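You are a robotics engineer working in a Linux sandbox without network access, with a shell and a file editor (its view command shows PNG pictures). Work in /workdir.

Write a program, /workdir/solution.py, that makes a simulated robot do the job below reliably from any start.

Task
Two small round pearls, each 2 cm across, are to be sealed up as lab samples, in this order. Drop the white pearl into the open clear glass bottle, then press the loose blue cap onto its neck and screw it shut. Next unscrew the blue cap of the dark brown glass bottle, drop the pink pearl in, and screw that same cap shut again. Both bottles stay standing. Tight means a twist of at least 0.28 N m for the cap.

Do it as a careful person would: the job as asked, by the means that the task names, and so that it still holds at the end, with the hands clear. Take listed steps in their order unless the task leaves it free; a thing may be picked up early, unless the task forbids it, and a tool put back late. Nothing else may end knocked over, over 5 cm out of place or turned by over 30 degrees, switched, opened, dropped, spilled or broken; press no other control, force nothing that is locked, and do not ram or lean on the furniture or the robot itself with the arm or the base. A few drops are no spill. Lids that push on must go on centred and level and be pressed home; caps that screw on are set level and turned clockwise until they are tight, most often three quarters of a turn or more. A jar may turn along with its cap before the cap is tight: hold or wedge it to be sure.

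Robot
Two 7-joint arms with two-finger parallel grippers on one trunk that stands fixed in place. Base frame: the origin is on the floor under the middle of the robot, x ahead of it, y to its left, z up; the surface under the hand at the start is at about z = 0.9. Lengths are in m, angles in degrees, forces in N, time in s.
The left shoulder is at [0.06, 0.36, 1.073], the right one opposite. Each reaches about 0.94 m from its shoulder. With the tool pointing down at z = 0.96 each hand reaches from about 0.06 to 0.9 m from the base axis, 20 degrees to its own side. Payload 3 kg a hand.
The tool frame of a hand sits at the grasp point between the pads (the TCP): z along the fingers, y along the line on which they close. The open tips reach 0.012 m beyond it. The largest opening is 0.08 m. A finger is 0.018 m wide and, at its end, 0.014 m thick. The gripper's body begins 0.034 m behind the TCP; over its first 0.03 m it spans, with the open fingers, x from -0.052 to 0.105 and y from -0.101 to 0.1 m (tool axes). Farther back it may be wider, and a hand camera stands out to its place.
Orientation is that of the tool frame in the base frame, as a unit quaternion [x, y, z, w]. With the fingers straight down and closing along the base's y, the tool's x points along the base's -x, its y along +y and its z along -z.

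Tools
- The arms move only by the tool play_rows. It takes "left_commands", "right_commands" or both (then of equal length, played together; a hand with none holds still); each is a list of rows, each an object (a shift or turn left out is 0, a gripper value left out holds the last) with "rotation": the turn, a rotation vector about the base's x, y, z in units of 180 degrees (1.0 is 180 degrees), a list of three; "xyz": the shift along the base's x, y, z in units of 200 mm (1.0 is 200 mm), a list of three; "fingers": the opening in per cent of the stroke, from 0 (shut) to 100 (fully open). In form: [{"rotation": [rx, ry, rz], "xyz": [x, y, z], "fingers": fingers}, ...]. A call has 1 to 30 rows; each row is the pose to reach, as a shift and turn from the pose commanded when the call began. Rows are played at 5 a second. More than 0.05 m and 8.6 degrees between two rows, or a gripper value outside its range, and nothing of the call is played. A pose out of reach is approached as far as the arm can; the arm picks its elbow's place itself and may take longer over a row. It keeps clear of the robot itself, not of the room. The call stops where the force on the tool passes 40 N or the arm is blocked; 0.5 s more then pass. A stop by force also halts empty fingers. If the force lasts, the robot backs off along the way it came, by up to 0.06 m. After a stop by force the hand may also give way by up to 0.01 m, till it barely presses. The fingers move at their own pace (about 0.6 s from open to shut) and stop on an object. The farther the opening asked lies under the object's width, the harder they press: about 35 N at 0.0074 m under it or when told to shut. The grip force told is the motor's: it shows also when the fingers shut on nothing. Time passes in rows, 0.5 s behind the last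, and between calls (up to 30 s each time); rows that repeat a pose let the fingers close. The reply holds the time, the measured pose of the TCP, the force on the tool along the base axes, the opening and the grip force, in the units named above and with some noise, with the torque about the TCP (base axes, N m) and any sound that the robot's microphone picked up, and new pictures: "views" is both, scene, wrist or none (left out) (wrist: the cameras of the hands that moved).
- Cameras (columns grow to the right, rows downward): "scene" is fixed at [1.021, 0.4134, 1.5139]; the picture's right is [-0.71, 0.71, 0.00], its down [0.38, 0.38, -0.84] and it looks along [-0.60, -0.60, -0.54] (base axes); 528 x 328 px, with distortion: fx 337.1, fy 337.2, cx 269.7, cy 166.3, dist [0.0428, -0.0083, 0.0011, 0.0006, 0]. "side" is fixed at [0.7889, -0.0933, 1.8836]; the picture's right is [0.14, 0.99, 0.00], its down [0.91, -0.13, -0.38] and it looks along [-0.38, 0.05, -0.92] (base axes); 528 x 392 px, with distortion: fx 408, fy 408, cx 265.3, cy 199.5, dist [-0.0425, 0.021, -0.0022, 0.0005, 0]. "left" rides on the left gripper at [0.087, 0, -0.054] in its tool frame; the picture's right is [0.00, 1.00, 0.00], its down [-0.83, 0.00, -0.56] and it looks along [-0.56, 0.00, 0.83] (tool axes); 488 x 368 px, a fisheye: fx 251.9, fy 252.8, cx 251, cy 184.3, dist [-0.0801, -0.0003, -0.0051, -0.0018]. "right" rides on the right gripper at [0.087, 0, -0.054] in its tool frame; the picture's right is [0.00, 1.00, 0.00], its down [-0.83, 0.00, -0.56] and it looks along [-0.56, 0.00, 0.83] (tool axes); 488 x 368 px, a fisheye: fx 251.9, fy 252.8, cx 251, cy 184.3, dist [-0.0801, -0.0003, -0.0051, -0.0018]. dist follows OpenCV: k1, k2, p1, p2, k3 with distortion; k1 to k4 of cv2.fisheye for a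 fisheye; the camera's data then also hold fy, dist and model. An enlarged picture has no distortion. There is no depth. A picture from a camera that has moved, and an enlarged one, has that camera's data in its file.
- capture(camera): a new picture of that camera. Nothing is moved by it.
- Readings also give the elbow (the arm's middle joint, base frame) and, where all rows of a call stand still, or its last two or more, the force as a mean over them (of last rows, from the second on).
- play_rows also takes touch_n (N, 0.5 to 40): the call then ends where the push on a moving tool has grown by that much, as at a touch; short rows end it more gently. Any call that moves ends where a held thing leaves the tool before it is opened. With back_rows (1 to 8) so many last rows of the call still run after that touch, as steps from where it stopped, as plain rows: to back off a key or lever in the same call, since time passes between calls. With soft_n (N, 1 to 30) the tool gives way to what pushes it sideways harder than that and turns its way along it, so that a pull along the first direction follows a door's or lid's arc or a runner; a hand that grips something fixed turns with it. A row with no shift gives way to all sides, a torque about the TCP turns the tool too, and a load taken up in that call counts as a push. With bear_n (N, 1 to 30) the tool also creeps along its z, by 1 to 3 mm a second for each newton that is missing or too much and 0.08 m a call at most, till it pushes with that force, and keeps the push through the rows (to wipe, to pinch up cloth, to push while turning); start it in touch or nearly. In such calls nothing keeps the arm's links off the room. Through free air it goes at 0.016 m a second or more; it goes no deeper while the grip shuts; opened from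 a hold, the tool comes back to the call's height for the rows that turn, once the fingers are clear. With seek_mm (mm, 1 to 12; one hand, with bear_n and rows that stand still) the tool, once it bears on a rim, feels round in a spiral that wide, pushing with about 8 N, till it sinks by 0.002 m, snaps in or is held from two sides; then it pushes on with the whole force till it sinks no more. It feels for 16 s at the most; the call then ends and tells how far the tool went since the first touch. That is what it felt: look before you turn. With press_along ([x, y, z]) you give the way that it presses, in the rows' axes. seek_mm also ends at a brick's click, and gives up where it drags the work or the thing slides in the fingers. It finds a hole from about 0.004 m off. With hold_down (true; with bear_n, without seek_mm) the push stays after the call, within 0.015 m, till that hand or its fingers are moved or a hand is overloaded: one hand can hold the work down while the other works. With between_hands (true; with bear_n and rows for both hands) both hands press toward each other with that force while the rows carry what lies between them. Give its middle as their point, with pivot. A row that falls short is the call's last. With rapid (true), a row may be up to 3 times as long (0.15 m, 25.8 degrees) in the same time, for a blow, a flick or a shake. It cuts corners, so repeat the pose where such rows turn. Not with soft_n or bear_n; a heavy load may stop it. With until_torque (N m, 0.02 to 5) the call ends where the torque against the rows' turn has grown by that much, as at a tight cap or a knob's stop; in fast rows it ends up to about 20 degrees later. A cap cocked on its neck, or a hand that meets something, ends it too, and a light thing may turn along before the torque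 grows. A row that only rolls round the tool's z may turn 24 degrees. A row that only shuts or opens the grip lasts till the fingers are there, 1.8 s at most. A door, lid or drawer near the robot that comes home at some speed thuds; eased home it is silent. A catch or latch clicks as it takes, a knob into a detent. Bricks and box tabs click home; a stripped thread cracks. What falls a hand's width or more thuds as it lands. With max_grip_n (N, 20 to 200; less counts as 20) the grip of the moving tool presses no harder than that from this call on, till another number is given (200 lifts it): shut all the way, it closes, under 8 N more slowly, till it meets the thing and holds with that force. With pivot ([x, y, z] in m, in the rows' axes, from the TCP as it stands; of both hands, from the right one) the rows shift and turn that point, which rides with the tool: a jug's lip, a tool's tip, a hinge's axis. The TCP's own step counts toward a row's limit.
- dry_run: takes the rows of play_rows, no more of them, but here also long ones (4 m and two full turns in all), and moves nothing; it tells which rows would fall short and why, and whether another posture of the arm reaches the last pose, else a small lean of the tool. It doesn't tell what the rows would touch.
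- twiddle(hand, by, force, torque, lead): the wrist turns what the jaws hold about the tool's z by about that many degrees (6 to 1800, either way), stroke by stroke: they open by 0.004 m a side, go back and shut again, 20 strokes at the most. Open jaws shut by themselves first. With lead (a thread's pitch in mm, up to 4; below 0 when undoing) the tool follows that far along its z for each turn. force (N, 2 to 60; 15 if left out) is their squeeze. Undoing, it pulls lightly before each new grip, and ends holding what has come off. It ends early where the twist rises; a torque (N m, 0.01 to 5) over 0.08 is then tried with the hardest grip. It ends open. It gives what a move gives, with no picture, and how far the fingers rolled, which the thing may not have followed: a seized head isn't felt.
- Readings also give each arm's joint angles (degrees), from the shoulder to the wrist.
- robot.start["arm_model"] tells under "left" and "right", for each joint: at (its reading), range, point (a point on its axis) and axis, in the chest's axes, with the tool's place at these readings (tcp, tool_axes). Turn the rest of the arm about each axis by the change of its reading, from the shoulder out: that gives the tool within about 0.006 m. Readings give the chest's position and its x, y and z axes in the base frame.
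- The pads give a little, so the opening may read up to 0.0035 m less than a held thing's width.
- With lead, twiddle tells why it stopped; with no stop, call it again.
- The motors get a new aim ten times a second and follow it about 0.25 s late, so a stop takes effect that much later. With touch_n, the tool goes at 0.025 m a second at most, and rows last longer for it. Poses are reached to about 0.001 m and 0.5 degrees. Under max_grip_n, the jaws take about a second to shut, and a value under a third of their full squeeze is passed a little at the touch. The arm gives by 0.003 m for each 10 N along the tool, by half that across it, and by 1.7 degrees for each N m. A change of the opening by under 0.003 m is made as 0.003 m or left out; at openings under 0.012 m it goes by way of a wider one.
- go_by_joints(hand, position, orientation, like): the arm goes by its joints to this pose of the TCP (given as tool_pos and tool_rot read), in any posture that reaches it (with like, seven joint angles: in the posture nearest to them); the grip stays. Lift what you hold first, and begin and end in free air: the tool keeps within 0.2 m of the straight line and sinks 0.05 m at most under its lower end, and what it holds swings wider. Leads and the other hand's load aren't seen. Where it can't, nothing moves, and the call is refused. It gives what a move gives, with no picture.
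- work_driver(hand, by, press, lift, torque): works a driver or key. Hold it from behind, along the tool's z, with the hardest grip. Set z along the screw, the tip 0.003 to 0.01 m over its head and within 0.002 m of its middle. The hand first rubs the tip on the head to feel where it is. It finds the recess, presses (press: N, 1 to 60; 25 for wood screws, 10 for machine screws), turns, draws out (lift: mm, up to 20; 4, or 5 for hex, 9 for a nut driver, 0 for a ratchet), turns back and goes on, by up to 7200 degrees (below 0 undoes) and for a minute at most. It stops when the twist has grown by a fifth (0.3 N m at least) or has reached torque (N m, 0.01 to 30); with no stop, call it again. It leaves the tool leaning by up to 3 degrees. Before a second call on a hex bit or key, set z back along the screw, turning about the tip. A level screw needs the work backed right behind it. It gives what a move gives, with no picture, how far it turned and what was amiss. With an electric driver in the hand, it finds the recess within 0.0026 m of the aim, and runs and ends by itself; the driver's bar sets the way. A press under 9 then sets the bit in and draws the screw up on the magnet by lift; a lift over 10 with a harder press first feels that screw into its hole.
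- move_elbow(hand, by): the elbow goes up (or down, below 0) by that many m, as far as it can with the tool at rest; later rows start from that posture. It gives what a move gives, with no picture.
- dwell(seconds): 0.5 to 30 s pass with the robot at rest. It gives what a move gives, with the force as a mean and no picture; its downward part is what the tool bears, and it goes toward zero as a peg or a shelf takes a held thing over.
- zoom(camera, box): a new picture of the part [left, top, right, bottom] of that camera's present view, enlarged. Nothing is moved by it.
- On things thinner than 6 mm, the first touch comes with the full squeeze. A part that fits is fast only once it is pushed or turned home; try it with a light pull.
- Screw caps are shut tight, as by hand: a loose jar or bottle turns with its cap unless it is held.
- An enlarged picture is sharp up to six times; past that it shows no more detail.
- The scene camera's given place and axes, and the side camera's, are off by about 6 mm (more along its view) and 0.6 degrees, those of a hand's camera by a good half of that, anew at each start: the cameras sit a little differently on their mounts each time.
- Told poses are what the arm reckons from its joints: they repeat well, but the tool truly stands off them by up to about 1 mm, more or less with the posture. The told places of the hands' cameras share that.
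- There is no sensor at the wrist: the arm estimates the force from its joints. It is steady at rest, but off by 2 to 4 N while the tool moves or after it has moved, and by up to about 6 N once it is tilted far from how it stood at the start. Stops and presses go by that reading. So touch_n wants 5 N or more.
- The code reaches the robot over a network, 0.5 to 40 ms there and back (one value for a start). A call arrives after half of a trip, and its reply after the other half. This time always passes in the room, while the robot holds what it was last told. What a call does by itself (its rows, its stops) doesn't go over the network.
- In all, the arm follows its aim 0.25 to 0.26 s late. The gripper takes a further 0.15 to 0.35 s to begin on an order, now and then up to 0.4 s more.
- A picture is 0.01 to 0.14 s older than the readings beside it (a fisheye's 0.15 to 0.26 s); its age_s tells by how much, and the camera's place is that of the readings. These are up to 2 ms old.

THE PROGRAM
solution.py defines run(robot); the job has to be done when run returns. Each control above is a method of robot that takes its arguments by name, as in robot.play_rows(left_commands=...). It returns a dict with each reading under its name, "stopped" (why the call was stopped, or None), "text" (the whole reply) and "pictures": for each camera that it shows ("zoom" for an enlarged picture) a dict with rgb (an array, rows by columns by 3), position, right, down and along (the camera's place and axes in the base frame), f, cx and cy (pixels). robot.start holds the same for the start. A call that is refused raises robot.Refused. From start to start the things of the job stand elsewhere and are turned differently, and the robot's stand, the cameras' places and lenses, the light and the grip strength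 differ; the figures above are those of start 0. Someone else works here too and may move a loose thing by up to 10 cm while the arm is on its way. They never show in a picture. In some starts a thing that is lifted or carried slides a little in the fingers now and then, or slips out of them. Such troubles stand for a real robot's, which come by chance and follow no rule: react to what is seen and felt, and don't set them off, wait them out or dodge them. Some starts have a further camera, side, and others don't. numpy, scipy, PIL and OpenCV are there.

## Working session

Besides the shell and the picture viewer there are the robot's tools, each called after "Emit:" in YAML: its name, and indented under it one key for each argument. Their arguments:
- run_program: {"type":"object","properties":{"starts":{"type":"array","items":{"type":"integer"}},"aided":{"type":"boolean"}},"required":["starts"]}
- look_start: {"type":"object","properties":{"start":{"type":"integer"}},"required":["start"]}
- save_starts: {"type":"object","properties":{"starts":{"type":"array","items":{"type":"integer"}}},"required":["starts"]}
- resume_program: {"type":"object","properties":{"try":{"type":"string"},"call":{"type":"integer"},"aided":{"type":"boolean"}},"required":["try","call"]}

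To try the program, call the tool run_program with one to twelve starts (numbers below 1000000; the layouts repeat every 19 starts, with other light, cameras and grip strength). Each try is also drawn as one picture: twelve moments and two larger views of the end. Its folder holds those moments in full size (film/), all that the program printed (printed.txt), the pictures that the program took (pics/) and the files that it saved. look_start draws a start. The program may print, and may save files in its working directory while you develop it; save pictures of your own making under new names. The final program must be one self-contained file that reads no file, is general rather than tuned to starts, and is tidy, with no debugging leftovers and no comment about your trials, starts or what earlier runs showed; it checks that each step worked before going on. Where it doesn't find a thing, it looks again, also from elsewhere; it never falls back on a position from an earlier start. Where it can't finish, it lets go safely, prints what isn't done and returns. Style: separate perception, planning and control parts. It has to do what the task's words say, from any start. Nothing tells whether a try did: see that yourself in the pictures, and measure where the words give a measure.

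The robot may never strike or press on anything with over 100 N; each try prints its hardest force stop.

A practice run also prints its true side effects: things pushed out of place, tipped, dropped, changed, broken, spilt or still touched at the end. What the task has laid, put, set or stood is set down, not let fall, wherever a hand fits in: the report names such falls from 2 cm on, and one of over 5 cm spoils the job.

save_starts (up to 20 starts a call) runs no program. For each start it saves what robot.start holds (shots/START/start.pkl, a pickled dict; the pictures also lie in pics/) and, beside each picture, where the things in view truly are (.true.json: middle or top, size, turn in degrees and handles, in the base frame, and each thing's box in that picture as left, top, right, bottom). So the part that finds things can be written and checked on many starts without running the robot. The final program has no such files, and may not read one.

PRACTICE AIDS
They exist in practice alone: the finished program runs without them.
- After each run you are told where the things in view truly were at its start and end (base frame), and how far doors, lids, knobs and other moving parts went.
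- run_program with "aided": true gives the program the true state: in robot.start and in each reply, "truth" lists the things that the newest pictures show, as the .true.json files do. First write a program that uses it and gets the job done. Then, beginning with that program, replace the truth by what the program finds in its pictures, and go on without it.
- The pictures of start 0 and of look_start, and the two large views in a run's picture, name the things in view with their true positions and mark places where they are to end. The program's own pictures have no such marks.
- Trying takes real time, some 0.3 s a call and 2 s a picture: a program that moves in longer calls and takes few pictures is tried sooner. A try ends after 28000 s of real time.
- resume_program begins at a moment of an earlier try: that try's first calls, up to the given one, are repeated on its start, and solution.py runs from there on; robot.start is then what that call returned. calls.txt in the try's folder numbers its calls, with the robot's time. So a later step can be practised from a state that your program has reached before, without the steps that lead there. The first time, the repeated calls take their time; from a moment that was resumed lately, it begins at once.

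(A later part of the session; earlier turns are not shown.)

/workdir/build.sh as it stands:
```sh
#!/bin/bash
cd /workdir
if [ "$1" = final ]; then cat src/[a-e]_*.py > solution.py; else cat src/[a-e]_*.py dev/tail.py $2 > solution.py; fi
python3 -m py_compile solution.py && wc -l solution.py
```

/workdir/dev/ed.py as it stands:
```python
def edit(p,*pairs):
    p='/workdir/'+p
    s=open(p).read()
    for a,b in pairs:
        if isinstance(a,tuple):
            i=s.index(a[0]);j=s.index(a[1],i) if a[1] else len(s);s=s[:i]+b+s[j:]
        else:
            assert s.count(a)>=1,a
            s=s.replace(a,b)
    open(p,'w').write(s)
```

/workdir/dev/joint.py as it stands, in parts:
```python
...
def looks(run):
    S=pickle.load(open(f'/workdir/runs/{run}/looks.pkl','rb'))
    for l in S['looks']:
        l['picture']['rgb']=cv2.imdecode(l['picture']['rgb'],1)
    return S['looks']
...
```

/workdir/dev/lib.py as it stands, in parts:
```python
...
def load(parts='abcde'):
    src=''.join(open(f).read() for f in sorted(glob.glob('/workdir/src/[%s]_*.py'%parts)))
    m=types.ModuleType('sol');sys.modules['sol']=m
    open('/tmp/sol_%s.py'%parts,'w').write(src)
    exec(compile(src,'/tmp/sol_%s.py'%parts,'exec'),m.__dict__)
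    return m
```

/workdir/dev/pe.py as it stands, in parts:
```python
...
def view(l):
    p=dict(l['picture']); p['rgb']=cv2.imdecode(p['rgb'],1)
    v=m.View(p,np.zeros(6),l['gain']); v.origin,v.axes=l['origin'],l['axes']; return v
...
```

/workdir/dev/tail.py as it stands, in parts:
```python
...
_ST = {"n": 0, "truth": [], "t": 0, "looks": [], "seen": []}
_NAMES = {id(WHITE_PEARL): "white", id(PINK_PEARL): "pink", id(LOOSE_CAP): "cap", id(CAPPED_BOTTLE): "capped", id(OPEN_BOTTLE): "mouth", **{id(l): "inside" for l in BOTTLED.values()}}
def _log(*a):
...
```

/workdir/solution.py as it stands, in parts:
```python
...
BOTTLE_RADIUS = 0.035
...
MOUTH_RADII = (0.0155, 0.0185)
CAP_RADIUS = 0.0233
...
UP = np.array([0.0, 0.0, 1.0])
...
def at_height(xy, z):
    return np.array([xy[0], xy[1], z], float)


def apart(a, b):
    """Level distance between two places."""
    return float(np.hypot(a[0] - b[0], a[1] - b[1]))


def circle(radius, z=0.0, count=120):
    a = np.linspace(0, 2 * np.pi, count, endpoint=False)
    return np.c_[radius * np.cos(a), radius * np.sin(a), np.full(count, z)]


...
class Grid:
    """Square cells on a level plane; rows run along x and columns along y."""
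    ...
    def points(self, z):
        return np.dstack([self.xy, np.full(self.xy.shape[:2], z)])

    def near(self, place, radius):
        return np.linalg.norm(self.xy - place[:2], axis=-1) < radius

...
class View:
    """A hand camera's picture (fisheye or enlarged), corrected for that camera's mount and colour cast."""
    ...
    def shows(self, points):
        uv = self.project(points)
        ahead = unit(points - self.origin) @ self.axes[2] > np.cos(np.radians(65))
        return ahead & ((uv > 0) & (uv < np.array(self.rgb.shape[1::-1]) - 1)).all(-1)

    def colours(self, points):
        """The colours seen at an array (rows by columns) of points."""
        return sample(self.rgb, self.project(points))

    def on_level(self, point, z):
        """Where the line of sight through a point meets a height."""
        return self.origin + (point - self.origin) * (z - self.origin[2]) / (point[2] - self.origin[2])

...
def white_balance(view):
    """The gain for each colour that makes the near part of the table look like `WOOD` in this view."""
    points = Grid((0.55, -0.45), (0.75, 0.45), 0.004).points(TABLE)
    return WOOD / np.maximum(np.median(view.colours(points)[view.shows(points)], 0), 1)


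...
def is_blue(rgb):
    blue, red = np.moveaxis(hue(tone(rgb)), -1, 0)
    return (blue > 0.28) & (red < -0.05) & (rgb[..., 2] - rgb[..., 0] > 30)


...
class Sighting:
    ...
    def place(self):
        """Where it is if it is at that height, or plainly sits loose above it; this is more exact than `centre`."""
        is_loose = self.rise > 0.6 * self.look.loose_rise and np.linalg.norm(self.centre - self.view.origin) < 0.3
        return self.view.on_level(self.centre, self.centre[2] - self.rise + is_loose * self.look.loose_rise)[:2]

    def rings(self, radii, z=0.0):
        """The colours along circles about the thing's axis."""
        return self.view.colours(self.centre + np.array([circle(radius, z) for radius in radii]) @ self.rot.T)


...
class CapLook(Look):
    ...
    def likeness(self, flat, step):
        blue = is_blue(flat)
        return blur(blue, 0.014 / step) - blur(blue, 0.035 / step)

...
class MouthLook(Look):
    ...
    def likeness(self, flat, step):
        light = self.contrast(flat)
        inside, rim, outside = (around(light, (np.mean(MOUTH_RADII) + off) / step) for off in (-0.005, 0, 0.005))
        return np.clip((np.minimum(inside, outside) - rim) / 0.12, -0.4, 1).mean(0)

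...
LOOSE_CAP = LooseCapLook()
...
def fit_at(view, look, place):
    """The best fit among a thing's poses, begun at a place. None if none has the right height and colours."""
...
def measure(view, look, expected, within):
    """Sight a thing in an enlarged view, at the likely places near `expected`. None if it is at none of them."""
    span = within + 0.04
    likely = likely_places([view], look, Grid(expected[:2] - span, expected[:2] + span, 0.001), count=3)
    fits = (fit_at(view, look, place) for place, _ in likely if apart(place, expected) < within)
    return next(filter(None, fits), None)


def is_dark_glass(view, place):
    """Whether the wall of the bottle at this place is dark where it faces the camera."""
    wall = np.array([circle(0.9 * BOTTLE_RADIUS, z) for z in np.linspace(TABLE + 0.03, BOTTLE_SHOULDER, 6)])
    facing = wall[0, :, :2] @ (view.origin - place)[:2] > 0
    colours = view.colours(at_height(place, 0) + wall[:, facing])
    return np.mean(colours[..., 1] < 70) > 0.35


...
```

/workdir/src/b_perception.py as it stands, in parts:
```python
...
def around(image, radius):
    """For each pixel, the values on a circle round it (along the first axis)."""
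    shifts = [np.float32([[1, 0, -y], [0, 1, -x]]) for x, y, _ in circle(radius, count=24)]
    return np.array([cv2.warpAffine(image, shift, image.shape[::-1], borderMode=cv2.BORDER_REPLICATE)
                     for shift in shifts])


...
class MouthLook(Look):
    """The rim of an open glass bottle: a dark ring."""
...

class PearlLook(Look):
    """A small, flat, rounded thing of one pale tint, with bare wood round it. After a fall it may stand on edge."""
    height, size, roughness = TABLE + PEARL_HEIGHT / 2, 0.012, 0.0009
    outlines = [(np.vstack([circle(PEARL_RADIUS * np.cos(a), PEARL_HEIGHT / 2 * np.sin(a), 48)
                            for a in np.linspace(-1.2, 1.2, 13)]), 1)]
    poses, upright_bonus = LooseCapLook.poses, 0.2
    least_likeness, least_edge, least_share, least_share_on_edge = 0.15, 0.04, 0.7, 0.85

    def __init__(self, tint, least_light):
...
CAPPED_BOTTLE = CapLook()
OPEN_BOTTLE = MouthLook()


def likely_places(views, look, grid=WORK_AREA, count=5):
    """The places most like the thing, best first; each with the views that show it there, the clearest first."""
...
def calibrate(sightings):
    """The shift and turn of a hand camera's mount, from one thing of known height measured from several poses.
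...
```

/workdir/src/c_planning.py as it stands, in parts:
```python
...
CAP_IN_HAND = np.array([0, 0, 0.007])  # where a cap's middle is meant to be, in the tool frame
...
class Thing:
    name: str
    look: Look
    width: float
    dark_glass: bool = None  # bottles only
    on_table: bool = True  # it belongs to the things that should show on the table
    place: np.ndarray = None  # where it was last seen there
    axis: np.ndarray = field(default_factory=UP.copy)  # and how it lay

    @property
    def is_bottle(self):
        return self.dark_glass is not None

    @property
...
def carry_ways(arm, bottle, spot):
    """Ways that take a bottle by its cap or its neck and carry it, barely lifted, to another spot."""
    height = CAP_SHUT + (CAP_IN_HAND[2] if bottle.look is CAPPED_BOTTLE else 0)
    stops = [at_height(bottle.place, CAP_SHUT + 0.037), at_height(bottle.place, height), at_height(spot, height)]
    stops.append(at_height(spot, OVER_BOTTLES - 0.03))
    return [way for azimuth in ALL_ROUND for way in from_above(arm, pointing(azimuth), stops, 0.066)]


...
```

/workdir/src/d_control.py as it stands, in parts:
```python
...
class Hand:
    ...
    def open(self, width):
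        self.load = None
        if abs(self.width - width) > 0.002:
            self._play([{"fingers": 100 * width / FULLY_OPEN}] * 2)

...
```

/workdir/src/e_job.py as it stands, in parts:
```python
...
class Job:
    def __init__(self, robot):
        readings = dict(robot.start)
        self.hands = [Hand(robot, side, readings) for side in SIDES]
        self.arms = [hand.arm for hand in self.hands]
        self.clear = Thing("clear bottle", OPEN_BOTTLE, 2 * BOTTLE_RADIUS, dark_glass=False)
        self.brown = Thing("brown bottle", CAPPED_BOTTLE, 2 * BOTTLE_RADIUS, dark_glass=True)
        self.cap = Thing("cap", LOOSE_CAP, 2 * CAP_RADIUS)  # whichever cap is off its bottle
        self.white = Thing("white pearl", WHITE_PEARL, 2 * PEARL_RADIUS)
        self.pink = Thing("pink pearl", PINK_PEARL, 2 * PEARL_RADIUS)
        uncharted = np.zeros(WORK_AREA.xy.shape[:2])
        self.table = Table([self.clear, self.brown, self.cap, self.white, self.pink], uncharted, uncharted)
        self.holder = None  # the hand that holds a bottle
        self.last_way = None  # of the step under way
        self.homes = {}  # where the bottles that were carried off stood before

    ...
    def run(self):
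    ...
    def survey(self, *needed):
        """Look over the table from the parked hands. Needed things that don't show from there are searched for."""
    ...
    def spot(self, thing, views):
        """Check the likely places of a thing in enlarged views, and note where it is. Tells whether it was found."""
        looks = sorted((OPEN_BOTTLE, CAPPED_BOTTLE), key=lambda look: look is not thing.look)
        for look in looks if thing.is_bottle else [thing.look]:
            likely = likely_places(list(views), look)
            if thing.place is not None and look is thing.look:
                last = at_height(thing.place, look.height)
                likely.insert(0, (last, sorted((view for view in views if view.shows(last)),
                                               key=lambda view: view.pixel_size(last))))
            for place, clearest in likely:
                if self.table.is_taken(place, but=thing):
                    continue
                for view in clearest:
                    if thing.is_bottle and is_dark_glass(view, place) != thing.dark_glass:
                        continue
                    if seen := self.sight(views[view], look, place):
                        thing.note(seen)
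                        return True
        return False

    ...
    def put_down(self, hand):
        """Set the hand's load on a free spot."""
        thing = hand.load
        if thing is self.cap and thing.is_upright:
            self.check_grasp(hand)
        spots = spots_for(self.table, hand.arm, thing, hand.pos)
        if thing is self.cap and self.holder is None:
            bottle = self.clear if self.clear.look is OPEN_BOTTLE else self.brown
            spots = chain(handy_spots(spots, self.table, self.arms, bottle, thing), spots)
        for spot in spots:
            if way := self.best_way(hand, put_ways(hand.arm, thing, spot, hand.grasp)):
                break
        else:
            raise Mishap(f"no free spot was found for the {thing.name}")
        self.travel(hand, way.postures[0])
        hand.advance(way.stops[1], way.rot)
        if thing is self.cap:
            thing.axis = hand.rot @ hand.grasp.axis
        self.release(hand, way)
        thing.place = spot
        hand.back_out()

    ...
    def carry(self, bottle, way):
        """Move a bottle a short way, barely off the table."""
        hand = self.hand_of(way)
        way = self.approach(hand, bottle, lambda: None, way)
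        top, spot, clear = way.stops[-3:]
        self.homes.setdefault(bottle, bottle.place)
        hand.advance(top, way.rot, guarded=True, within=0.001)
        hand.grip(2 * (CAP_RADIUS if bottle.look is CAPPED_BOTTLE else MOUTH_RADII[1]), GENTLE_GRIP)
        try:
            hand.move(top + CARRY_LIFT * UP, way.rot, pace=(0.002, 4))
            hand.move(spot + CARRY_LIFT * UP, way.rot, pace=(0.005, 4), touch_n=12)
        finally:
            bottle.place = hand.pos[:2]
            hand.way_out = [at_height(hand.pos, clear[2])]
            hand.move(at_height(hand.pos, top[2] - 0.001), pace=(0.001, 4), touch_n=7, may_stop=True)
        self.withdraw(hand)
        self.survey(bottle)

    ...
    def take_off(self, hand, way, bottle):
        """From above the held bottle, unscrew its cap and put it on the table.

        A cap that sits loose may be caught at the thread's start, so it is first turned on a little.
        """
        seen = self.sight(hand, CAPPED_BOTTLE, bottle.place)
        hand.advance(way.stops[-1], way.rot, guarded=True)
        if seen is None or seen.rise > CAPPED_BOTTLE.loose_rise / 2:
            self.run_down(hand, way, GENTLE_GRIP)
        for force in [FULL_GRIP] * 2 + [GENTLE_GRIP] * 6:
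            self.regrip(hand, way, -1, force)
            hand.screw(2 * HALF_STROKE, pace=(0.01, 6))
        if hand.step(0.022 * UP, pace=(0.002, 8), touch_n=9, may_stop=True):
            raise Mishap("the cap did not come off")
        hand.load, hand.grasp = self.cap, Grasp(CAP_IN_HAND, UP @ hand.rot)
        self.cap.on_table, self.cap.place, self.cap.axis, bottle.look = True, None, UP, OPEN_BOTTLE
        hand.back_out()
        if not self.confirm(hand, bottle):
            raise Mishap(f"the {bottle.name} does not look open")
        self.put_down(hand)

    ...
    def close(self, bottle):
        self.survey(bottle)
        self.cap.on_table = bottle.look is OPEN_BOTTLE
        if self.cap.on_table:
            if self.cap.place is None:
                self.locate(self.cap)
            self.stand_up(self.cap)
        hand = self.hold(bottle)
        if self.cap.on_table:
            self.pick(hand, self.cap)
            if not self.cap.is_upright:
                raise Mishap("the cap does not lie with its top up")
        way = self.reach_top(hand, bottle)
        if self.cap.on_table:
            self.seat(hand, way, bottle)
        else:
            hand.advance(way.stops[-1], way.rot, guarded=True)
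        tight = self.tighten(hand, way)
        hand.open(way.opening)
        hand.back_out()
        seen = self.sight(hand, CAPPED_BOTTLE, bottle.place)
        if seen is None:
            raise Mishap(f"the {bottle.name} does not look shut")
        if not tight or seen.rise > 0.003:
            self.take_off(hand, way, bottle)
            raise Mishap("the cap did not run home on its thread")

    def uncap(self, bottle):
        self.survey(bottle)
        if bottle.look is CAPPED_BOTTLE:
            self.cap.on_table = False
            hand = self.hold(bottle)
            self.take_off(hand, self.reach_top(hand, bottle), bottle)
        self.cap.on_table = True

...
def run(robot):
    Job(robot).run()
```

```bash
cd /workdir; ls runs/049_start1023 runs/049_start1023/film; ls runs/049_start1023/pics | wc -l; sed -n '325,385p' runs/049_start1023/calls.txt | tr '\n' ';' | cut -c1-1800
```

```text
runs/049_start1023:
calls.txt
film
film.png
pics
printed.txt
solution.py

runs/049_start1023/film:
00_0s.png
01_26s.png
02_49s.png
03_97s.png
04_130s.png
05_167s.png
06_210s.png
07_263s.png
08_328s.png
09_431s.png
10_538s.png
11_634s.png
408
325 503.0 s play_rows;326 504.0 s dwell;327 504.0 s zoom;328 507.4 s play_rows;329 509.5 s play_rows;330 510.6 s play_rows;331 512.7 s play_rows;332 513.8 s play_rows;333 514.5 s play_rows;334 515.8 s play_rows;335 517.2 s go_by_joints;336 518.5 s play_rows;337 519.4 s play_rows;338 521.1 s play_rows;339 522.4 s play_rows;340 524.3 s go_by_joints;341 526.2 s go_by_joints;342 527.2 s dwell;343 527.2 s capture;344 528.3 s dwell;345 528.3 s capture;346 528.5 s zoom;347 529.1 s zoom;348 529.4 s zoom;349 529.5 s zoom;350 529.7 s zoom;351 530.2 s capture;352 530.2 s capture;353 530.4 s zoom;354 530.6 s zoom;355 530.9 s zoom;356 532.9 s go_by_joints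;357 534.7 s go_by_joints;358 535.7 s dwell;359 535.7 s capture;360 535.7 s zoom;361 536.2 s zoom;362 538.0 s go_by_joints;363 539.7 s go_by_joints;364 541.5 s go_by_joints;365 543.3 s go_by_joints;366 544.3 s dwell;367 544.3 s capture;368 544.4 s zoom;369 544.7 s zoom;370 545.0 s zoom;371 547.2 s go_by_joints;372 549.1 s go_by_joints;373 551.3 s go_by_joints;374 552.3 s dwell;375 552.3 s capture;376 552.4 s zoom;377 552.6 s zoom;378 553.0 s zoom;379 556.1 s go_by_joints;380 558.8 s go_by_joints;381 559.8 s dwell;382 559.8 s capture;383 559.9 s zoom;384 562.7 s go_by_joints;385 565.5 s go_by_joints;
```

View /workdir/runs/049_start1023/film.png

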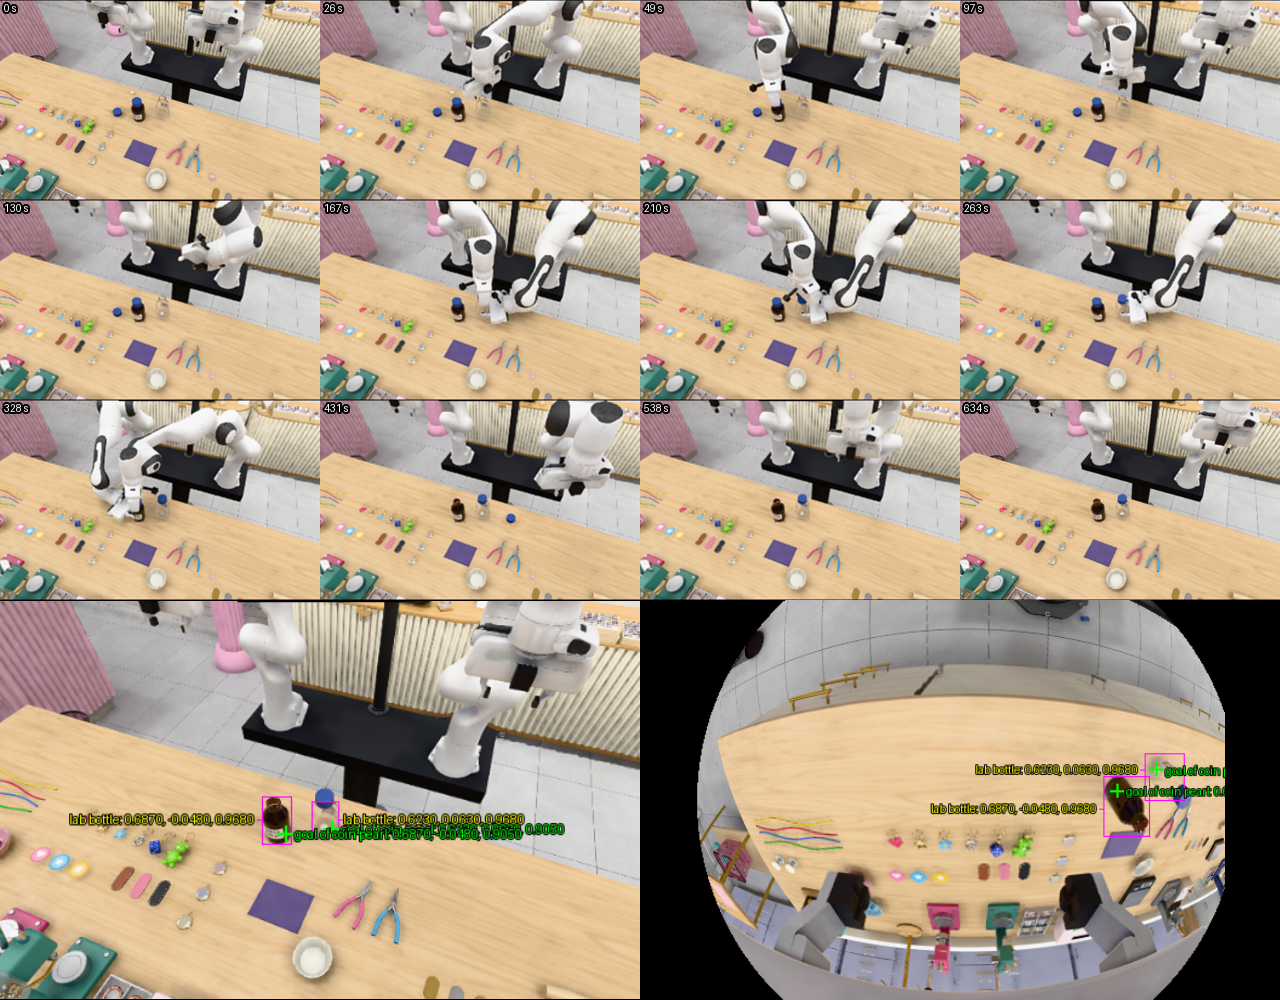

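```bash
cd /workdir; cat > dev/x_res.py <<'EOF'
def _main(robot):
    job=Job(robot)
    job.white.on_table=job.pink.on_table=False; job.clear.look=CAPPED_BOTTLE; job.brown.look=OPEN_BOTTLE
    global ATTEMPTS
    ATTEMPTS=3
    steps=job.steps()
    job.steps=lambda:[("prep",lambda:job.survey(job.clear,job.brown))]+steps[5:6]
    job.run()
EOF
./build.sh dev dev/x_res.py; sed -n '405,440p' runs/049_start1023/calls.txt | tr '\n' ';' | cut -c1-1200; ls runs/049_start1023/pics | tail -30 | tr '\n' ' '
```

```text
1911 solution.py
405 579.7 s zoom;406 580.1 s capture;407 580.2 s capture;408 580.4 s zoom;409 580.7 s zoom;410 580.9 s zoom;411 581.9 s zoom;412 583.9 s go_by_joints;413 585.7 s go_by_joints;414 586.7 s dwell;415 586.7 s capture;416 586.8 s zoom;417 587.4 s zoom;418 589.4 s go_by_joints;419 591.1 s go_by_joints;420 592.9 s go_by_joints;421 594.7 s go_by_joints;422 595.7 s dwell;423 595.7 s capture;424 595.8 s zoom;425 596.2 s zoom;426 596.5 s zoom;427 598.5 s go_by_joints;428 600.3 s go_by_joints;429 602.3 s go_by_joints;430 603.3 s dwell;431 603.3 s capture;432 603.5 s zoom;433 603.9 s zoom;434 604.3 s zoom;435 607.1 s go_by_joints;436 608.9 s dwell;437 608.9 s capture;438 609.9 s dwell;439 609.9 s capture;440 610.1 s zoom;
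531_zoom.json 531_zoom.png 532_zoom.json 532_zoom.png 533_zoom.json 533_zoom.png 534_zoom.json 534_zoom.png 535_zoom.json 535_zoom.png 536_zoom.json 536_zoom.png 537_left.json 537_left.png 538_right.json 538_right.png 539_zoom.json 539_zoom.png 540_zoom.json 540_zoom.png 541_zoom.json 541_zoom.png 542_zoom.json 542_zoom.png 543_zoom.json 543_zoom.png 544_zoom.json 544_zoom.png 545_zoom.json 545_zoom.png 
```

```bash
cd /workdir; python3 - <<'EOF'
import glob,cv2,numpy as np,json,os
fs=sorted(glob.glob('runs/049_start1023/pics/*_zoom.png'))[-60:]
sel=fs[:14]+fs[-7:]
ims=[]
for f in sel:
    im=cv2.resize(cv2.imread(f),(200,200)); cv2.putText(im,os.path.basename(f)[:3],(4,16),0,0.6,(0,0,255),2); ims.append(im)
cv2.imwrite('view/z.png',np.vstack([np.hstack(ims[k:k+7]) for k in (0,7,14)]))
EOF
```

```text
(no output)
```

View /workdir/view/z.png

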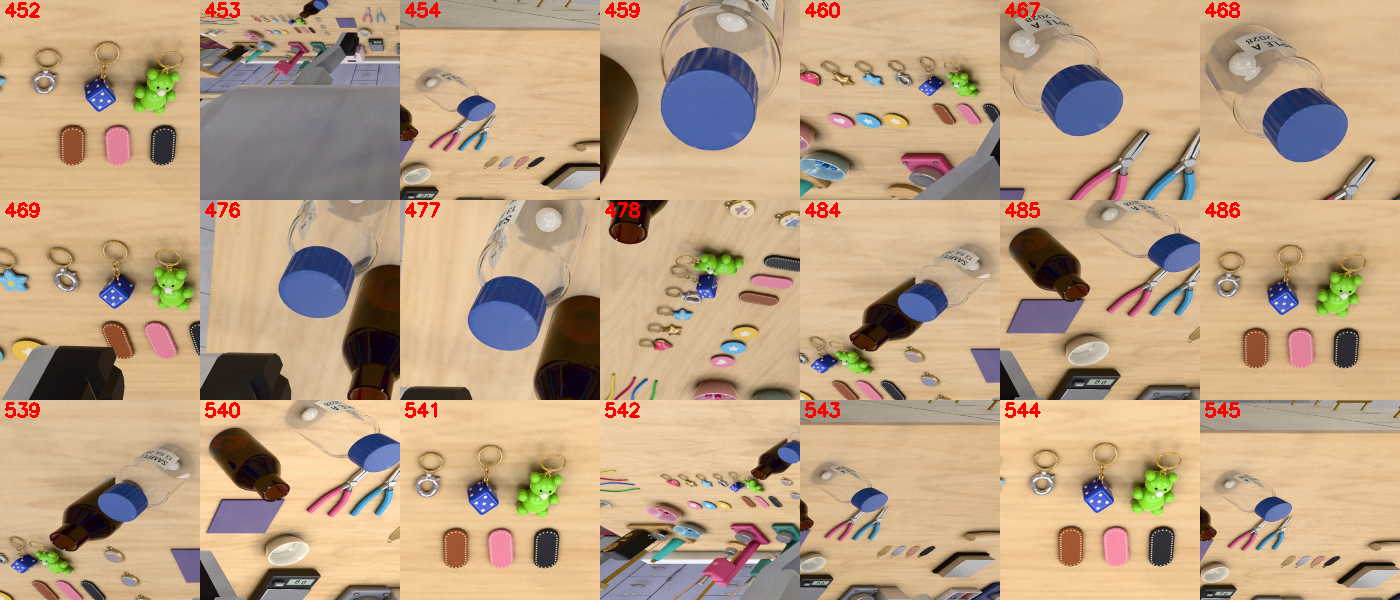

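Emit:
resume_program:
  try: "049_start1023"
  call: 341
  aided: true

```text
start 1023: the program ran to its end; ended at 675 s after 124 calls; force stops 0; side effects: lab bottle/cap on the floor; picture: runs/050_start1023/film.png
truly, at the start (base frame, m): coin pearl middle [0.543, -0.166, 0.906], turned -113.0 degrees; lab bottle top [0.623, 0.063, 0.905], turned -99.0 degrees; lab bottle middle [0.623, 0.063, 0.968], turned -99.0 degrees; lab bottle middle [0.687, -0.048, 0.968], turned 96.0 degrees; coin pearl middle [0.857, 0.392, 0.906], turned 134.0 degrees; cap middle [0.687, -0.048, 1.029], turned 96.0 degrees; cap middle [0.71, -0.17, 0.913], turned 90.0 degrees
truly, at the end (base frame, m): coin pearl middle [0.624, 0.063, 0.911], turned -98.0 degrees; lab bottle top [0.623, 0.063, 0.905], turned -100.0 degrees; lab bottle middle [0.623, 0.063, 0.968], turned -100.0 degrees; lab bottle middle [0.687, -0.048, 0.968], turned 96.0 degrees; coin pearl middle [0.687, -0.049, 0.911], turned 49.0 degrees; lab bottle top [0.687, -0.048, 0.905], turned 96.0 degrees
truly, parts that move: flat-nose pliers moving handle turns from 0 (shut) to 30 (open) degrees: 5 at the start, 5 to 5 on the way, 5 at the end; round-nose pliers moving handle turns from 0 (shut) to 30 (open) degrees: 5 at the start, 5 to 5 on the way, 5 at the end; bead scale tare key slides from 0 (shut) to 3 (open) mm: -0 at the start, -0 to -0 on the way, -0 at the end
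Trying to prep: the brown bottle is nowhere to be seen.
Trying to prep: the brown bottle is nowhere to be seen.
Trying to prep: the brown bottle is nowhere to be seen.
Not done: prep; screw the brown bottle shut again.
calls 122 robot time 674.6 real 256
```

```bash
cd /workdir; grep -v '\] pl\|\] go' runs/050_start1023/log.txt | cut -c1-150 | head -60
```

```text
[0 0s] >> let_go
[0 0s] >> survey clear bottle brown bottle
[5 528s] see capped exp [0.62 0.06] range 0.53 [0.6208 0.0632] dz -0.0 sh 1.00   
[6 528s] see cap exp [0.702 0.222] range 0.83 NONE   
[7 528s] see cap exp [ 0.706 -0.066] range 0.72 NONE   
[8 528s] see cap exp [ 0.682 -0.032] range 0.69 NONE   
[9 528s] see cap exp [ 0.85  -0.328] range 0.65 NONE   
[10 528s] see cap exp [0.682 0.186] range 0.80 NONE   
[10 528s] >> search brown bottle
[32 558s] see mouth exp [ 0.502 -0.612] range 0.53 NONE   
[41 574s] PRINT Trying to prep: the brown bottle is nowhere to be seen.
[41 574s] >> let_go
[41 574s] >> survey clear bottle brown bottle
[46 576s] see capped exp [0.6208 0.0632] range 0.53 [0.6208 0.0634] dz -0.1 sh 1.00   
[47 576s] see cap exp [0.7   0.222] range 0.83 NONE   
[48 576s] see cap exp [ 0.704 -0.066] range 0.72 NONE   
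[49 576s] see cap exp [ 0.684 -0.03 ] range 0.69 NONE   
[50 576s] see cap exp [ 0.85  -0.326] range 0.65 NONE   
[51 576s] see cap exp [0.68  0.186] range 0.80 NONE   
[51 576s] >> search brown bottle
[81 623s] PRINT Trying to prep: the brown bottle is nowhere to be seen.
[81 623s] >> let_go
[81 623s] >> survey clear bottle brown bottle
[86 625s] see capped exp [0.6208 0.0634] range 0.53 [0.6205 0.0639] dz -0.2 sh 1.00   
[87 625s] see cap exp [0.702 0.222] range 0.83 NONE   
[88 625s] see cap exp [ 0.704 -0.064] range 0.72 NONE   
[89 625s] see cap exp [ 0.848 -0.326] range 0.65 NONE   
[90 625s] see cap exp [ 0.68 -0.03] range 0.69 NONE   
[91 625s] see cap exp [0.682 0.186] range 0.80 NONE   
[91 625s] >> search brown bottle
[113 658s] see mouth exp [ 0.502 -0.612] range 0.53 NONE   
[122 675s] PRINT Trying to prep: the brown bottle is nowhere to be seen.
[122 675s] >> let_go
[122 675s] PRINT Not done: prep; screw the brown bottle shut again.
```

```bash
cd /workdir; ./build.sh final; ls shots | head -30 | tr '\n' ' '; ls shots/0 shots/0/pics; python3 -c "
import json;d=json.load(open('shots/0/pics/000_side.true.json'));print(type(d), str(d)[:700])"; cat runs/049_start1023/pics/537_left.json | tr -d ' \n' | cut -c1-600
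```

```text
1797 solution.py
0 1 10 100 101 102 103 104 105 106 107 108 109 11 110 111 112 113 114 115 116 117 118 119 12 120 121 122 123 124 shots/0:
pics
start.pkl

shots/0/pics:
000_left.json
000_left.png
000_left.true.json
000_right.json
000_right.png
000_right.true.json
000_scene.json
000_scene.png
000_scene.true.json
000_side.json
000_side.png
000_side.true.json
<class 'dict'> {'time_s': 0.0, 'things': [{'name': 'coin pearl', 'centre': [0.678, -0.248, 0.906], 'size': [0.021, 0.02, 0.012], 'yaw': -150.0, 'tilt': 0, 'foot_top_z': [0.9, 0.912], 'box': [184, 323, 194, 333]}, {'name': 'lab bottle', 'top': [0.639, -0.084, 0.905], 'size': [0.048, 0.048], 'yaw': 58.0}, {'name': 'lab bottle', 'centre': [0.639, -0.084, 0.968], 'size': [0.07, 0.07, 0.136], 'yaw': 58.0, 'tilt': 0, 'foot_top_z': [0.9, 1.036], 'box': [241, 279, 274, 316]}, {'name': 'lab bottle', 'centre': [0.545, 0.092, 0.968], 'size': [0.07, 0.07, 0.136], 'yaw': 141.0, 'tilt': 0, 'foot_top_z': [0.9, 1.036], 'box': [310, 228, 344, 266]}, {'name': 'coin pearl', 'centre': [0.747, 0.054, 0.906], 'size': [0.021, 0.
{"position":[0.3938,0.3952,1.3761],"right":[-0.0003,1.0,0.0048],"down":[0.8261,-0.0025,0.5636],"along":[0.5636,0.0042,-0.8261],"f":251.9,"cx":251.0,"cy":184.3,"fy":252.8,"dist":[-0.0801,-0.0003,-0.0051,-0.0018],"model":"fisheye","age_s":0.24}
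```

```bash
cd /workdir; cat > dev/darkset.py <<'EOF'
# wide views that show the brown bottle open -> dev/dark.pkl
import sys,glob,json,pickle,re,cv2,numpy as np
sys.path.insert(0,'/workdir')
import solution as m
def brown(n):
    ts=[t for f in glob.glob('/workdir/shots/%d/pics/*.true.json'%(n%19)) for t in json.load(open(f))['things']]
    return np.array(next(t['centre'][:2] for t in ts if t['name']=='cap' and t['centre'][2]>1))
out=[]
for d in sorted(glob.glob('/workdir/runs/04[0279]_start*')+glob.glob('/workdir/runs/050*')):
    n=int(d.split('start')[1]); b=brown(n); gain={}; done=set()
    for f in sorted(glob.glob(d+'/pics/*_left.png')+glob.glob(d+'/pics/*_right.png')):
        p=json.load(open(f[:-3]+'json')); p['rgb']=cv2.imread(f)[...,::-1].copy(); side=f.split('_')[-1]
        if 'dist' not in p or f.split('/')[-1][:3]=='000': continue
        if side not in gain: gain[side]=m.white_balance(m.View(p,np.zeros(6)))
        v=m.View(p,np.zeros(6),gain[side]); top=m.at_height(b,m.BOTTLE_TOP)
        key=(side,tuple(v.origin.round(1)))
        c=v.colours((top+m.circle(0.008,count=12))[None])[0]
        if v.shows(top) and key not in done and m.is_blue(c).mean()<0.1 and np.median(c[:,1])<90 and np.median(c[:,0]-c[:,2])>4 and m.is_dark_glass(v,top):
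            done.add(key); out.append((f,p,gain[side],b))
pickle.dump(out,open('/workdir/dev/dark.pkl','wb')); print(len(out))
ims=[];sc=[]
for f,p,g,b in out:
    v=m.View(p,np.zeros(6),g); grid=m.Grid(b-0.09,b+0.09,0.002); flat=v.colours(grid.points(m.BOTTLE_TOP))
    L=m.OPEN_BOTTLE.likeness(flat,0.002); sc.append(L[grid.near(b,0.012)].max())
    ims.append(cv2.resize(flat[:90,:90].astype(np.uint8),(150,150)))
print(np.percentile(sc,[0,10,25,50,75,90,100]).round(2))
k=np.linspace(0,len(ims)-1,30).astype(int)
cv2.imwrite('/workdir/view/z.png',np.vstack([np.hstack([ims[i] for i in k[r:r+10]]) for r in (0,10,20)])[...,::-1])
EOF
python3 dev/darkset.py
```

```text
114
[-0.16 -0.07 -0.01  0.08  0.18  0.32  0.93]
```

View /workdir/view/z.png

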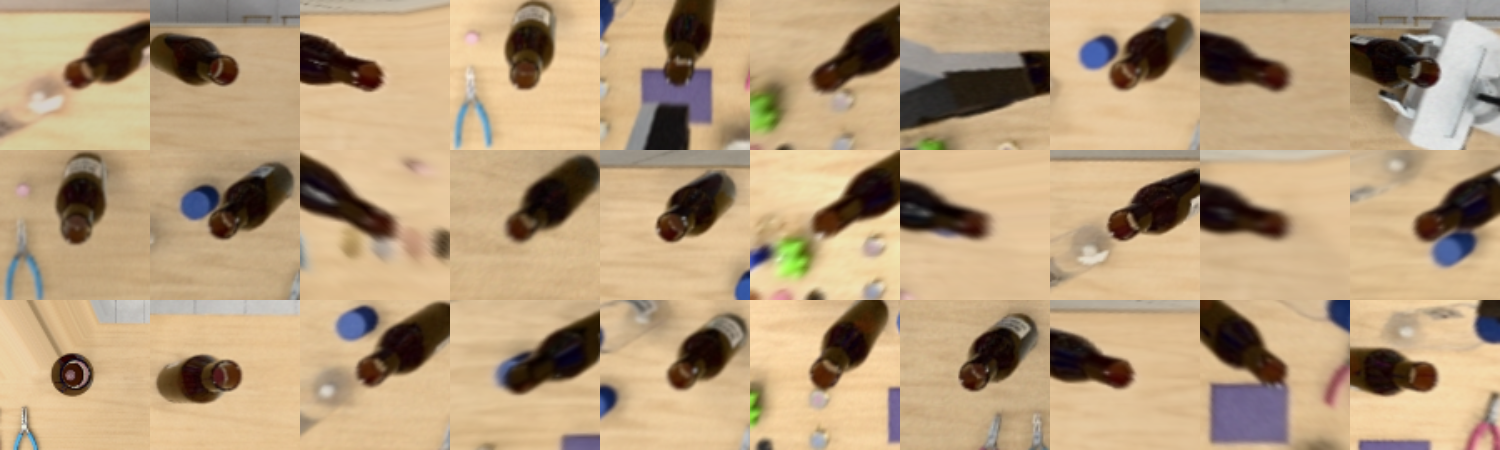

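```bash
cd /workdir/dev; cat > /tmp/e1.py <<'EOF'
from ed import edit
edit('src/b_perception.py',
('''class PearlLook(Look):''','''class DarkMouthLook(MouthLook):
    """The rim of an open bottle of dark glass. Seen from aside, it is the round end of a dark shape."""

    def likeness(self, flat, step):
        dark = np.clip((95 - flat[..., 1]) / 30, 0, 1) * ~is_blue(flat)
        inside, outside = (around(dark, (MOUTH_RADII[1] + off) / step).mean(0) for off in (-0.004, 0.004))
        return np.maximum(super().likeness(flat, step), 1.4 * inside ** 4 * (1 - outside))


class PearlLook(Look):'''),
('''OPEN_BOTTLE = MouthLook()
''','''CLEAR_MOUTH, DARK_MOUTH = MouthLook(), DarkMouthLook()
'''))
edit('src/c_planning.py',
('''    dark_glass: bool = None  # bottles only
''','''    mouth: Look = None  # of a bottle: how it shows while it is open
'''),
('''        return self.dark_glass is not None
''','''        return self.mouth is not None

    @property
    def is_open(self):
        return self.look is self.mouth
'''),
('(CAP_IN_HAND[2] if bottle.look is CAPPED_BOTTLE else 0)','(0 if bottle.is_open else CAP_IN_HAND[2])'))
edit('src/e_job.py',
('Thing("clear bottle", OPEN_BOTTLE, 2 * BOTTLE_RADIUS, dark_glass=False)','Thing("clear bottle", CLEAR_MOUTH, 2 * BOTTLE_RADIUS, mouth=CLEAR_MOUTH)'),
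('2 * BOTTLE_RADIUS, dark_glass=True)','2 * BOTTLE_RADIUS, mouth=DARK_MOUTH)'),
('''        looks = sorted((OPEN_BOTTLE, CAPPED_BOTTLE), key=lambda look: look is not thing.look)
        for look in looks if thing.is_bottle else [thing.look]:
''','''        looks = (thing.mouth, CAPPED_BOTTLE) if thing.is_bottle else (thing.look,)
        for look in sorted(looks, key=lambda look: look is not thing.look):
'''),
('!= thing.dark_glass:','!= (thing.mouth is DARK_MOUTH):'),
('self.clear if self.clear.look is OPEN_BOTTLE else','self.clear if self.clear.is_open else'),
('(CAP_RADIUS if bottle.look is CAPPED_BOTTLE else MOUTH_RADII[1])','(MOUTH_RADII[1] if bottle.is_open else CAP_RADIUS)'),
('True, None, UP, OPEN_BOTTLE','True, None, UP, bottle.mouth'),
('self.cap.on_table = bottle.look is OPEN_BOTTLE','self.cap.on_table = bottle.is_open'),
('        if bottle.look is CAPPED_BOTTLE:\n','        if not bottle.is_open:\n'))
edit('dev/tail.py',('id(OPEN_BOTTLE): "mouth"','id(CLEAR_MOUTH): "mouth", id(DARK_MOUTH): "mouth"'))
EOF
PYTHONPATH=. python3 /tmp/e1.py; cd ..; grep -n 'OPEN_BOTTLE\|dark_glass' src/*.py dev/tail.py; ./build.sh final
cat > dev/dark2.py <<'EOF'
import sys,pickle,collections,numpy as np
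sys.path.insert(0,'/workdir')
import solution as m
from multiprocessing import Pool
def one(x):
    f,p,g,b=x; v=m.View(p,np.zeros(6),g)
    L=m.likely_places([v],m.DARK_MOUTH)
    k=[(i,m.apart(pl,b)) for i,(pl,_) in enumerate(L) if m.apart(pl,b)<0.02]
    return f,k[0] if k else None,len(L),sum(m.is_dark_glass(v,pl) for pl,_ in L)
with Pool(4) as P: R=P.map(one,pickle.load(open('/workdir/dev/dark.pkl','rb')))
print(collections.Counter(r[1] and r[1][0] for r in R), 'err',np.percentile([1000*r[1][1] for r in R if r[1]],[50,90,100]).round(1),'cands',np.mean([r[2] for r in R]),np.mean([r[3] for r in R]))
print([r[0].split('runs/')[1].replace('/pics','') for r in R if not r[1]])
EOF
python3 dev/dark2.py
```

```text
src/b_perception.py:363:def is_dark_glass(view, place):
src/e_job.py:127:                    if thing.is_bottle and is_dark_glass(view, place) != (thing.mouth is DARK_MOUTH):
1810 solution.py
Counter({0: 67, 1: 17, None: 13, 2: 12, 3: 3, 4: 2}) err [ 7.3 13.4 18. ] cands 5.0 1.1578947368421053
['040_start1007/389_right.png', '040_start1010/358_left.png', '040_start1012/416_left.png', '040_start1013/356_left.png', '040_start1015/300_left.png', '042_start213/303_left.png', '042_start217/304_right.png', '047_start229/355_left.png', '047_start229/418_right.png', '047_start231/376_left.png', '047_start232/305_left.png', '049_start1017/354_left.png', '049_start1022/299_left.png']
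```

```bash
cd /workdir; cat > dev/dark3.py <<'EOF'
import sys,glob,pickle,collections,numpy as np
sys.path.insert(0,'/workdir'); sys.path.insert(0,'/workdir/dev')
import solution as m
from pe import view
from multiprocessing import Pool
def sight(v,look,e): return m.measure(v,look,e,0.02) or m.fit_at(v,look,e)
def one(f):
    out=[];done=set();rng=np.random.default_rng(1)
    for l in pickle.load(open(f,'rb'))['looks']:
        t=l['truth']
        if l['look'] not in('mouth','capped') or t is None or m.apart(t['centre'],l['expected'])>0.015: continue
        key=(l['look'],tuple(l['origin'].round(2)),tuple(l['expected'].round(2)))
        if key in done: continue
        done.add(key); v=view(l); e=m.at_height(l['expected'],m.BOTTLE_TOP)
        if not m.is_dark_glass(v,e): continue
        r=np.linalg.norm(v.origin-e); a=rng.uniform(0,6.28); e2=e+0.011*np.array([np.cos(a),np.sin(a),0])
        S=[sight(v,m.CLEAR_MOUTH,e),sight(v,m.DARK_MOUTH,e),sight(v,m.CLEAR_MOUTH,e2),sight(v,m.DARK_MOUTH,e2)]
        out.append((l['look'] if l['look']=='mouth' or l['found'] is not None else 'x','near' if r<0.2 else 'mid' if r<0.42 else 'far',[1000*m.apart(s.place,t['centre']) if s else np.nan for s in S],f.split('/')[-2],l['call']))
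    return out
with Pool(4) as p: R=sum(p.map(one,[f for g in sys.argv[1:] for f in sorted(glob.glob('/workdir/runs/%s*/looks.pkl'%g))]),[])
G=collections.defaultdict(list)
for r in R: G[r[:2]].append(r[2])
for k,E in sorted(G.items()):
    E=np.array(E); print(k,len(E),'found',(~np.isnan(E)).sum(0),*(['med',np.nanmedian(E,0).round(1),'max',np.nanmax(E,0).round(1)] if (~np.isnan(E)).any(0).all() else []))
EOF
python3 dev/dark3.py 039 042 044 047 2>&1 | grep -v Warn
```

```text
('capped', 'far') 54 found [0 0 0 0]
('capped', 'mid') 58 found [0 0 0 0]
('capped', 'near') 339 found [0 0 0 0]
('mouth', 'far') 49 found [46 46 38 46] med [2.  2.  1.9 2. ] max [5.5 5.6 5.6 5.6]
('mouth', 'mid') 56 found [56 56 53 56] med [1.2 1.2 1.2 1.2] max [3.1 3.1 3.1 3.1]
('mouth', 'near') 174 found [173 173 173 172] med [0.8 0.8 0.8 0.8] max [3.1 3.1 3.1 3.1]
```

```bash
cd /workdir; cat > /tmp/fc.py <<'EOF'
import sys,glob,json,cv2,numpy as np
sys.path.insert(0,'/workdir')
import solution as m
d='runs/049_start1023/pics/'
def pic(f):
    p=json.load(open(f[:-3]+'json')); p['rgb']=cv2.imread(f)[...,::-1].copy(); return p
gains={s:m.white_balance(m.View(pic(sorted(glob.glob(d+'*_%s.png'%s))[1]),np.zeros(6))) for s in m.SIDES}
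for f in sorted(glob.glob(d+'*_zoom.png')):
    n=int(f.split('/')[-1][:3])
    if not 380<=n<=490: continue
    p=pic(f)
    for s in m.SIDES:
        v=m.View(p,np.zeros(6),gains[s]); e=v.on_level(v.origin+v.axes[2],m.LOOSE_CAP.height)
        a=m.measure(v,m.LOOSE_CAP,e,0.02); b=m.fit_at(v,m.LOOSE_CAP,e)
        for w,x in (('measure',a),('direct',b)):
            if x: print(n,s,w,x.place.round(3),'sh %.2f rise %.1f'%(x.share,1000*x.rise),'range %.2f'%np.linalg.norm(v.origin-e),x.rot[:,2].round(1), 'blue',m.is_blue(x.rings([0.3*m.CAP_RADIUS,0.6*m.CAP_RADIUS])).mean())
EOF
python3 /tmp/fc.py; grep -h 'see cap ' runs/0{36,39,42,47}*/log.txt | grep -o 'sh [01].[0-9]*' | sort | uniq -c | head -30 | tr '\n' ';'
```

```text
      3 sh 0.92;      5 sh 0.93;     13 sh 0.94;     36 sh 0.96;     99 sh 0.97;    111 sh 0.99;    228 sh 1.00;
```

```bash
cd /workdir; cat > dev/x_res.py <<'EOF'
def _main(robot):
    job=Job(robot)
    job.white.on_table=job.pink.on_table=False; job.clear.look=CAPPED_BOTTLE; job.brown.look=DARK_MOUTH
    global ATTEMPTS
    ATTEMPTS=3
    steps=job.steps()
    def prep():
        job.survey(job.clear,job.brown)
        for h in job.hands:
            if not h.mount.any(): job.calibrate(h)
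    job.steps=lambda:[("prep",prep)]+steps[5:6]
    job.run()
EOF
./build.sh dev dev/x_res.py
```

```text
1928 solution.py
```

Emit:
resume_program:
  try: "049_start1023"
  call: 341
  aided: true

```text
start 1023: the program ran to its end; ended at 611 s after 109 calls; force stops 0; side effects: lab bottle/cap on the floor; picture: runs/051_start1023/film.png
truly, at the start (base frame, m): coin pearl middle [0.543, -0.166, 0.906], turned -113.0 degrees; lab bottle top [0.623, 0.063, 0.905], turned -99.0 degrees; lab bottle middle [0.623, 0.063, 0.968], turned -99.0 degrees; lab bottle middle [0.687, -0.048, 0.968], turned 96.0 degrees; coin pearl middle [0.857, 0.392, 0.906], turned 134.0 degrees; cap middle [0.687, -0.048, 1.029], turned 96.0 degrees; cap middle [0.71, -0.17, 0.913], turned 90.0 degrees
truly, at the end (base frame, m): lab bottle top [0.623, 0.063, 0.905], turned -100.0 degrees; lab bottle middle [0.623, 0.063, 0.968], turned -100.0 degrees; lab bottle middle [0.687, -0.048, 0.968], turned 96.0 degrees; coin pearl middle [0.687, -0.049, 0.911], turned 49.0 degrees; lab bottle top [0.687, -0.048, 0.905], turned 96.0 degrees
truly, parts that move: flat-nose pliers moving handle turns from 0 (shut) to 30 (open) degrees: 5 at the start, 5 to 5 on the way, 5 at the end; round-nose pliers moving handle turns from 0 (shut) to 30 (open) degrees: 5 at the start, 5 to 5 on the way, 5 at the end
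Trying to screw the brown bottle shut again: neither hand gets at the cap.
Trying to screw the brown bottle shut again: neither hand gets at the cap.
Trying to screw the brown bottle shut again: neither hand gets at the cap.
Not done: screw the brown bottle shut again.
calls 107 robot time 605.8 real 170
```

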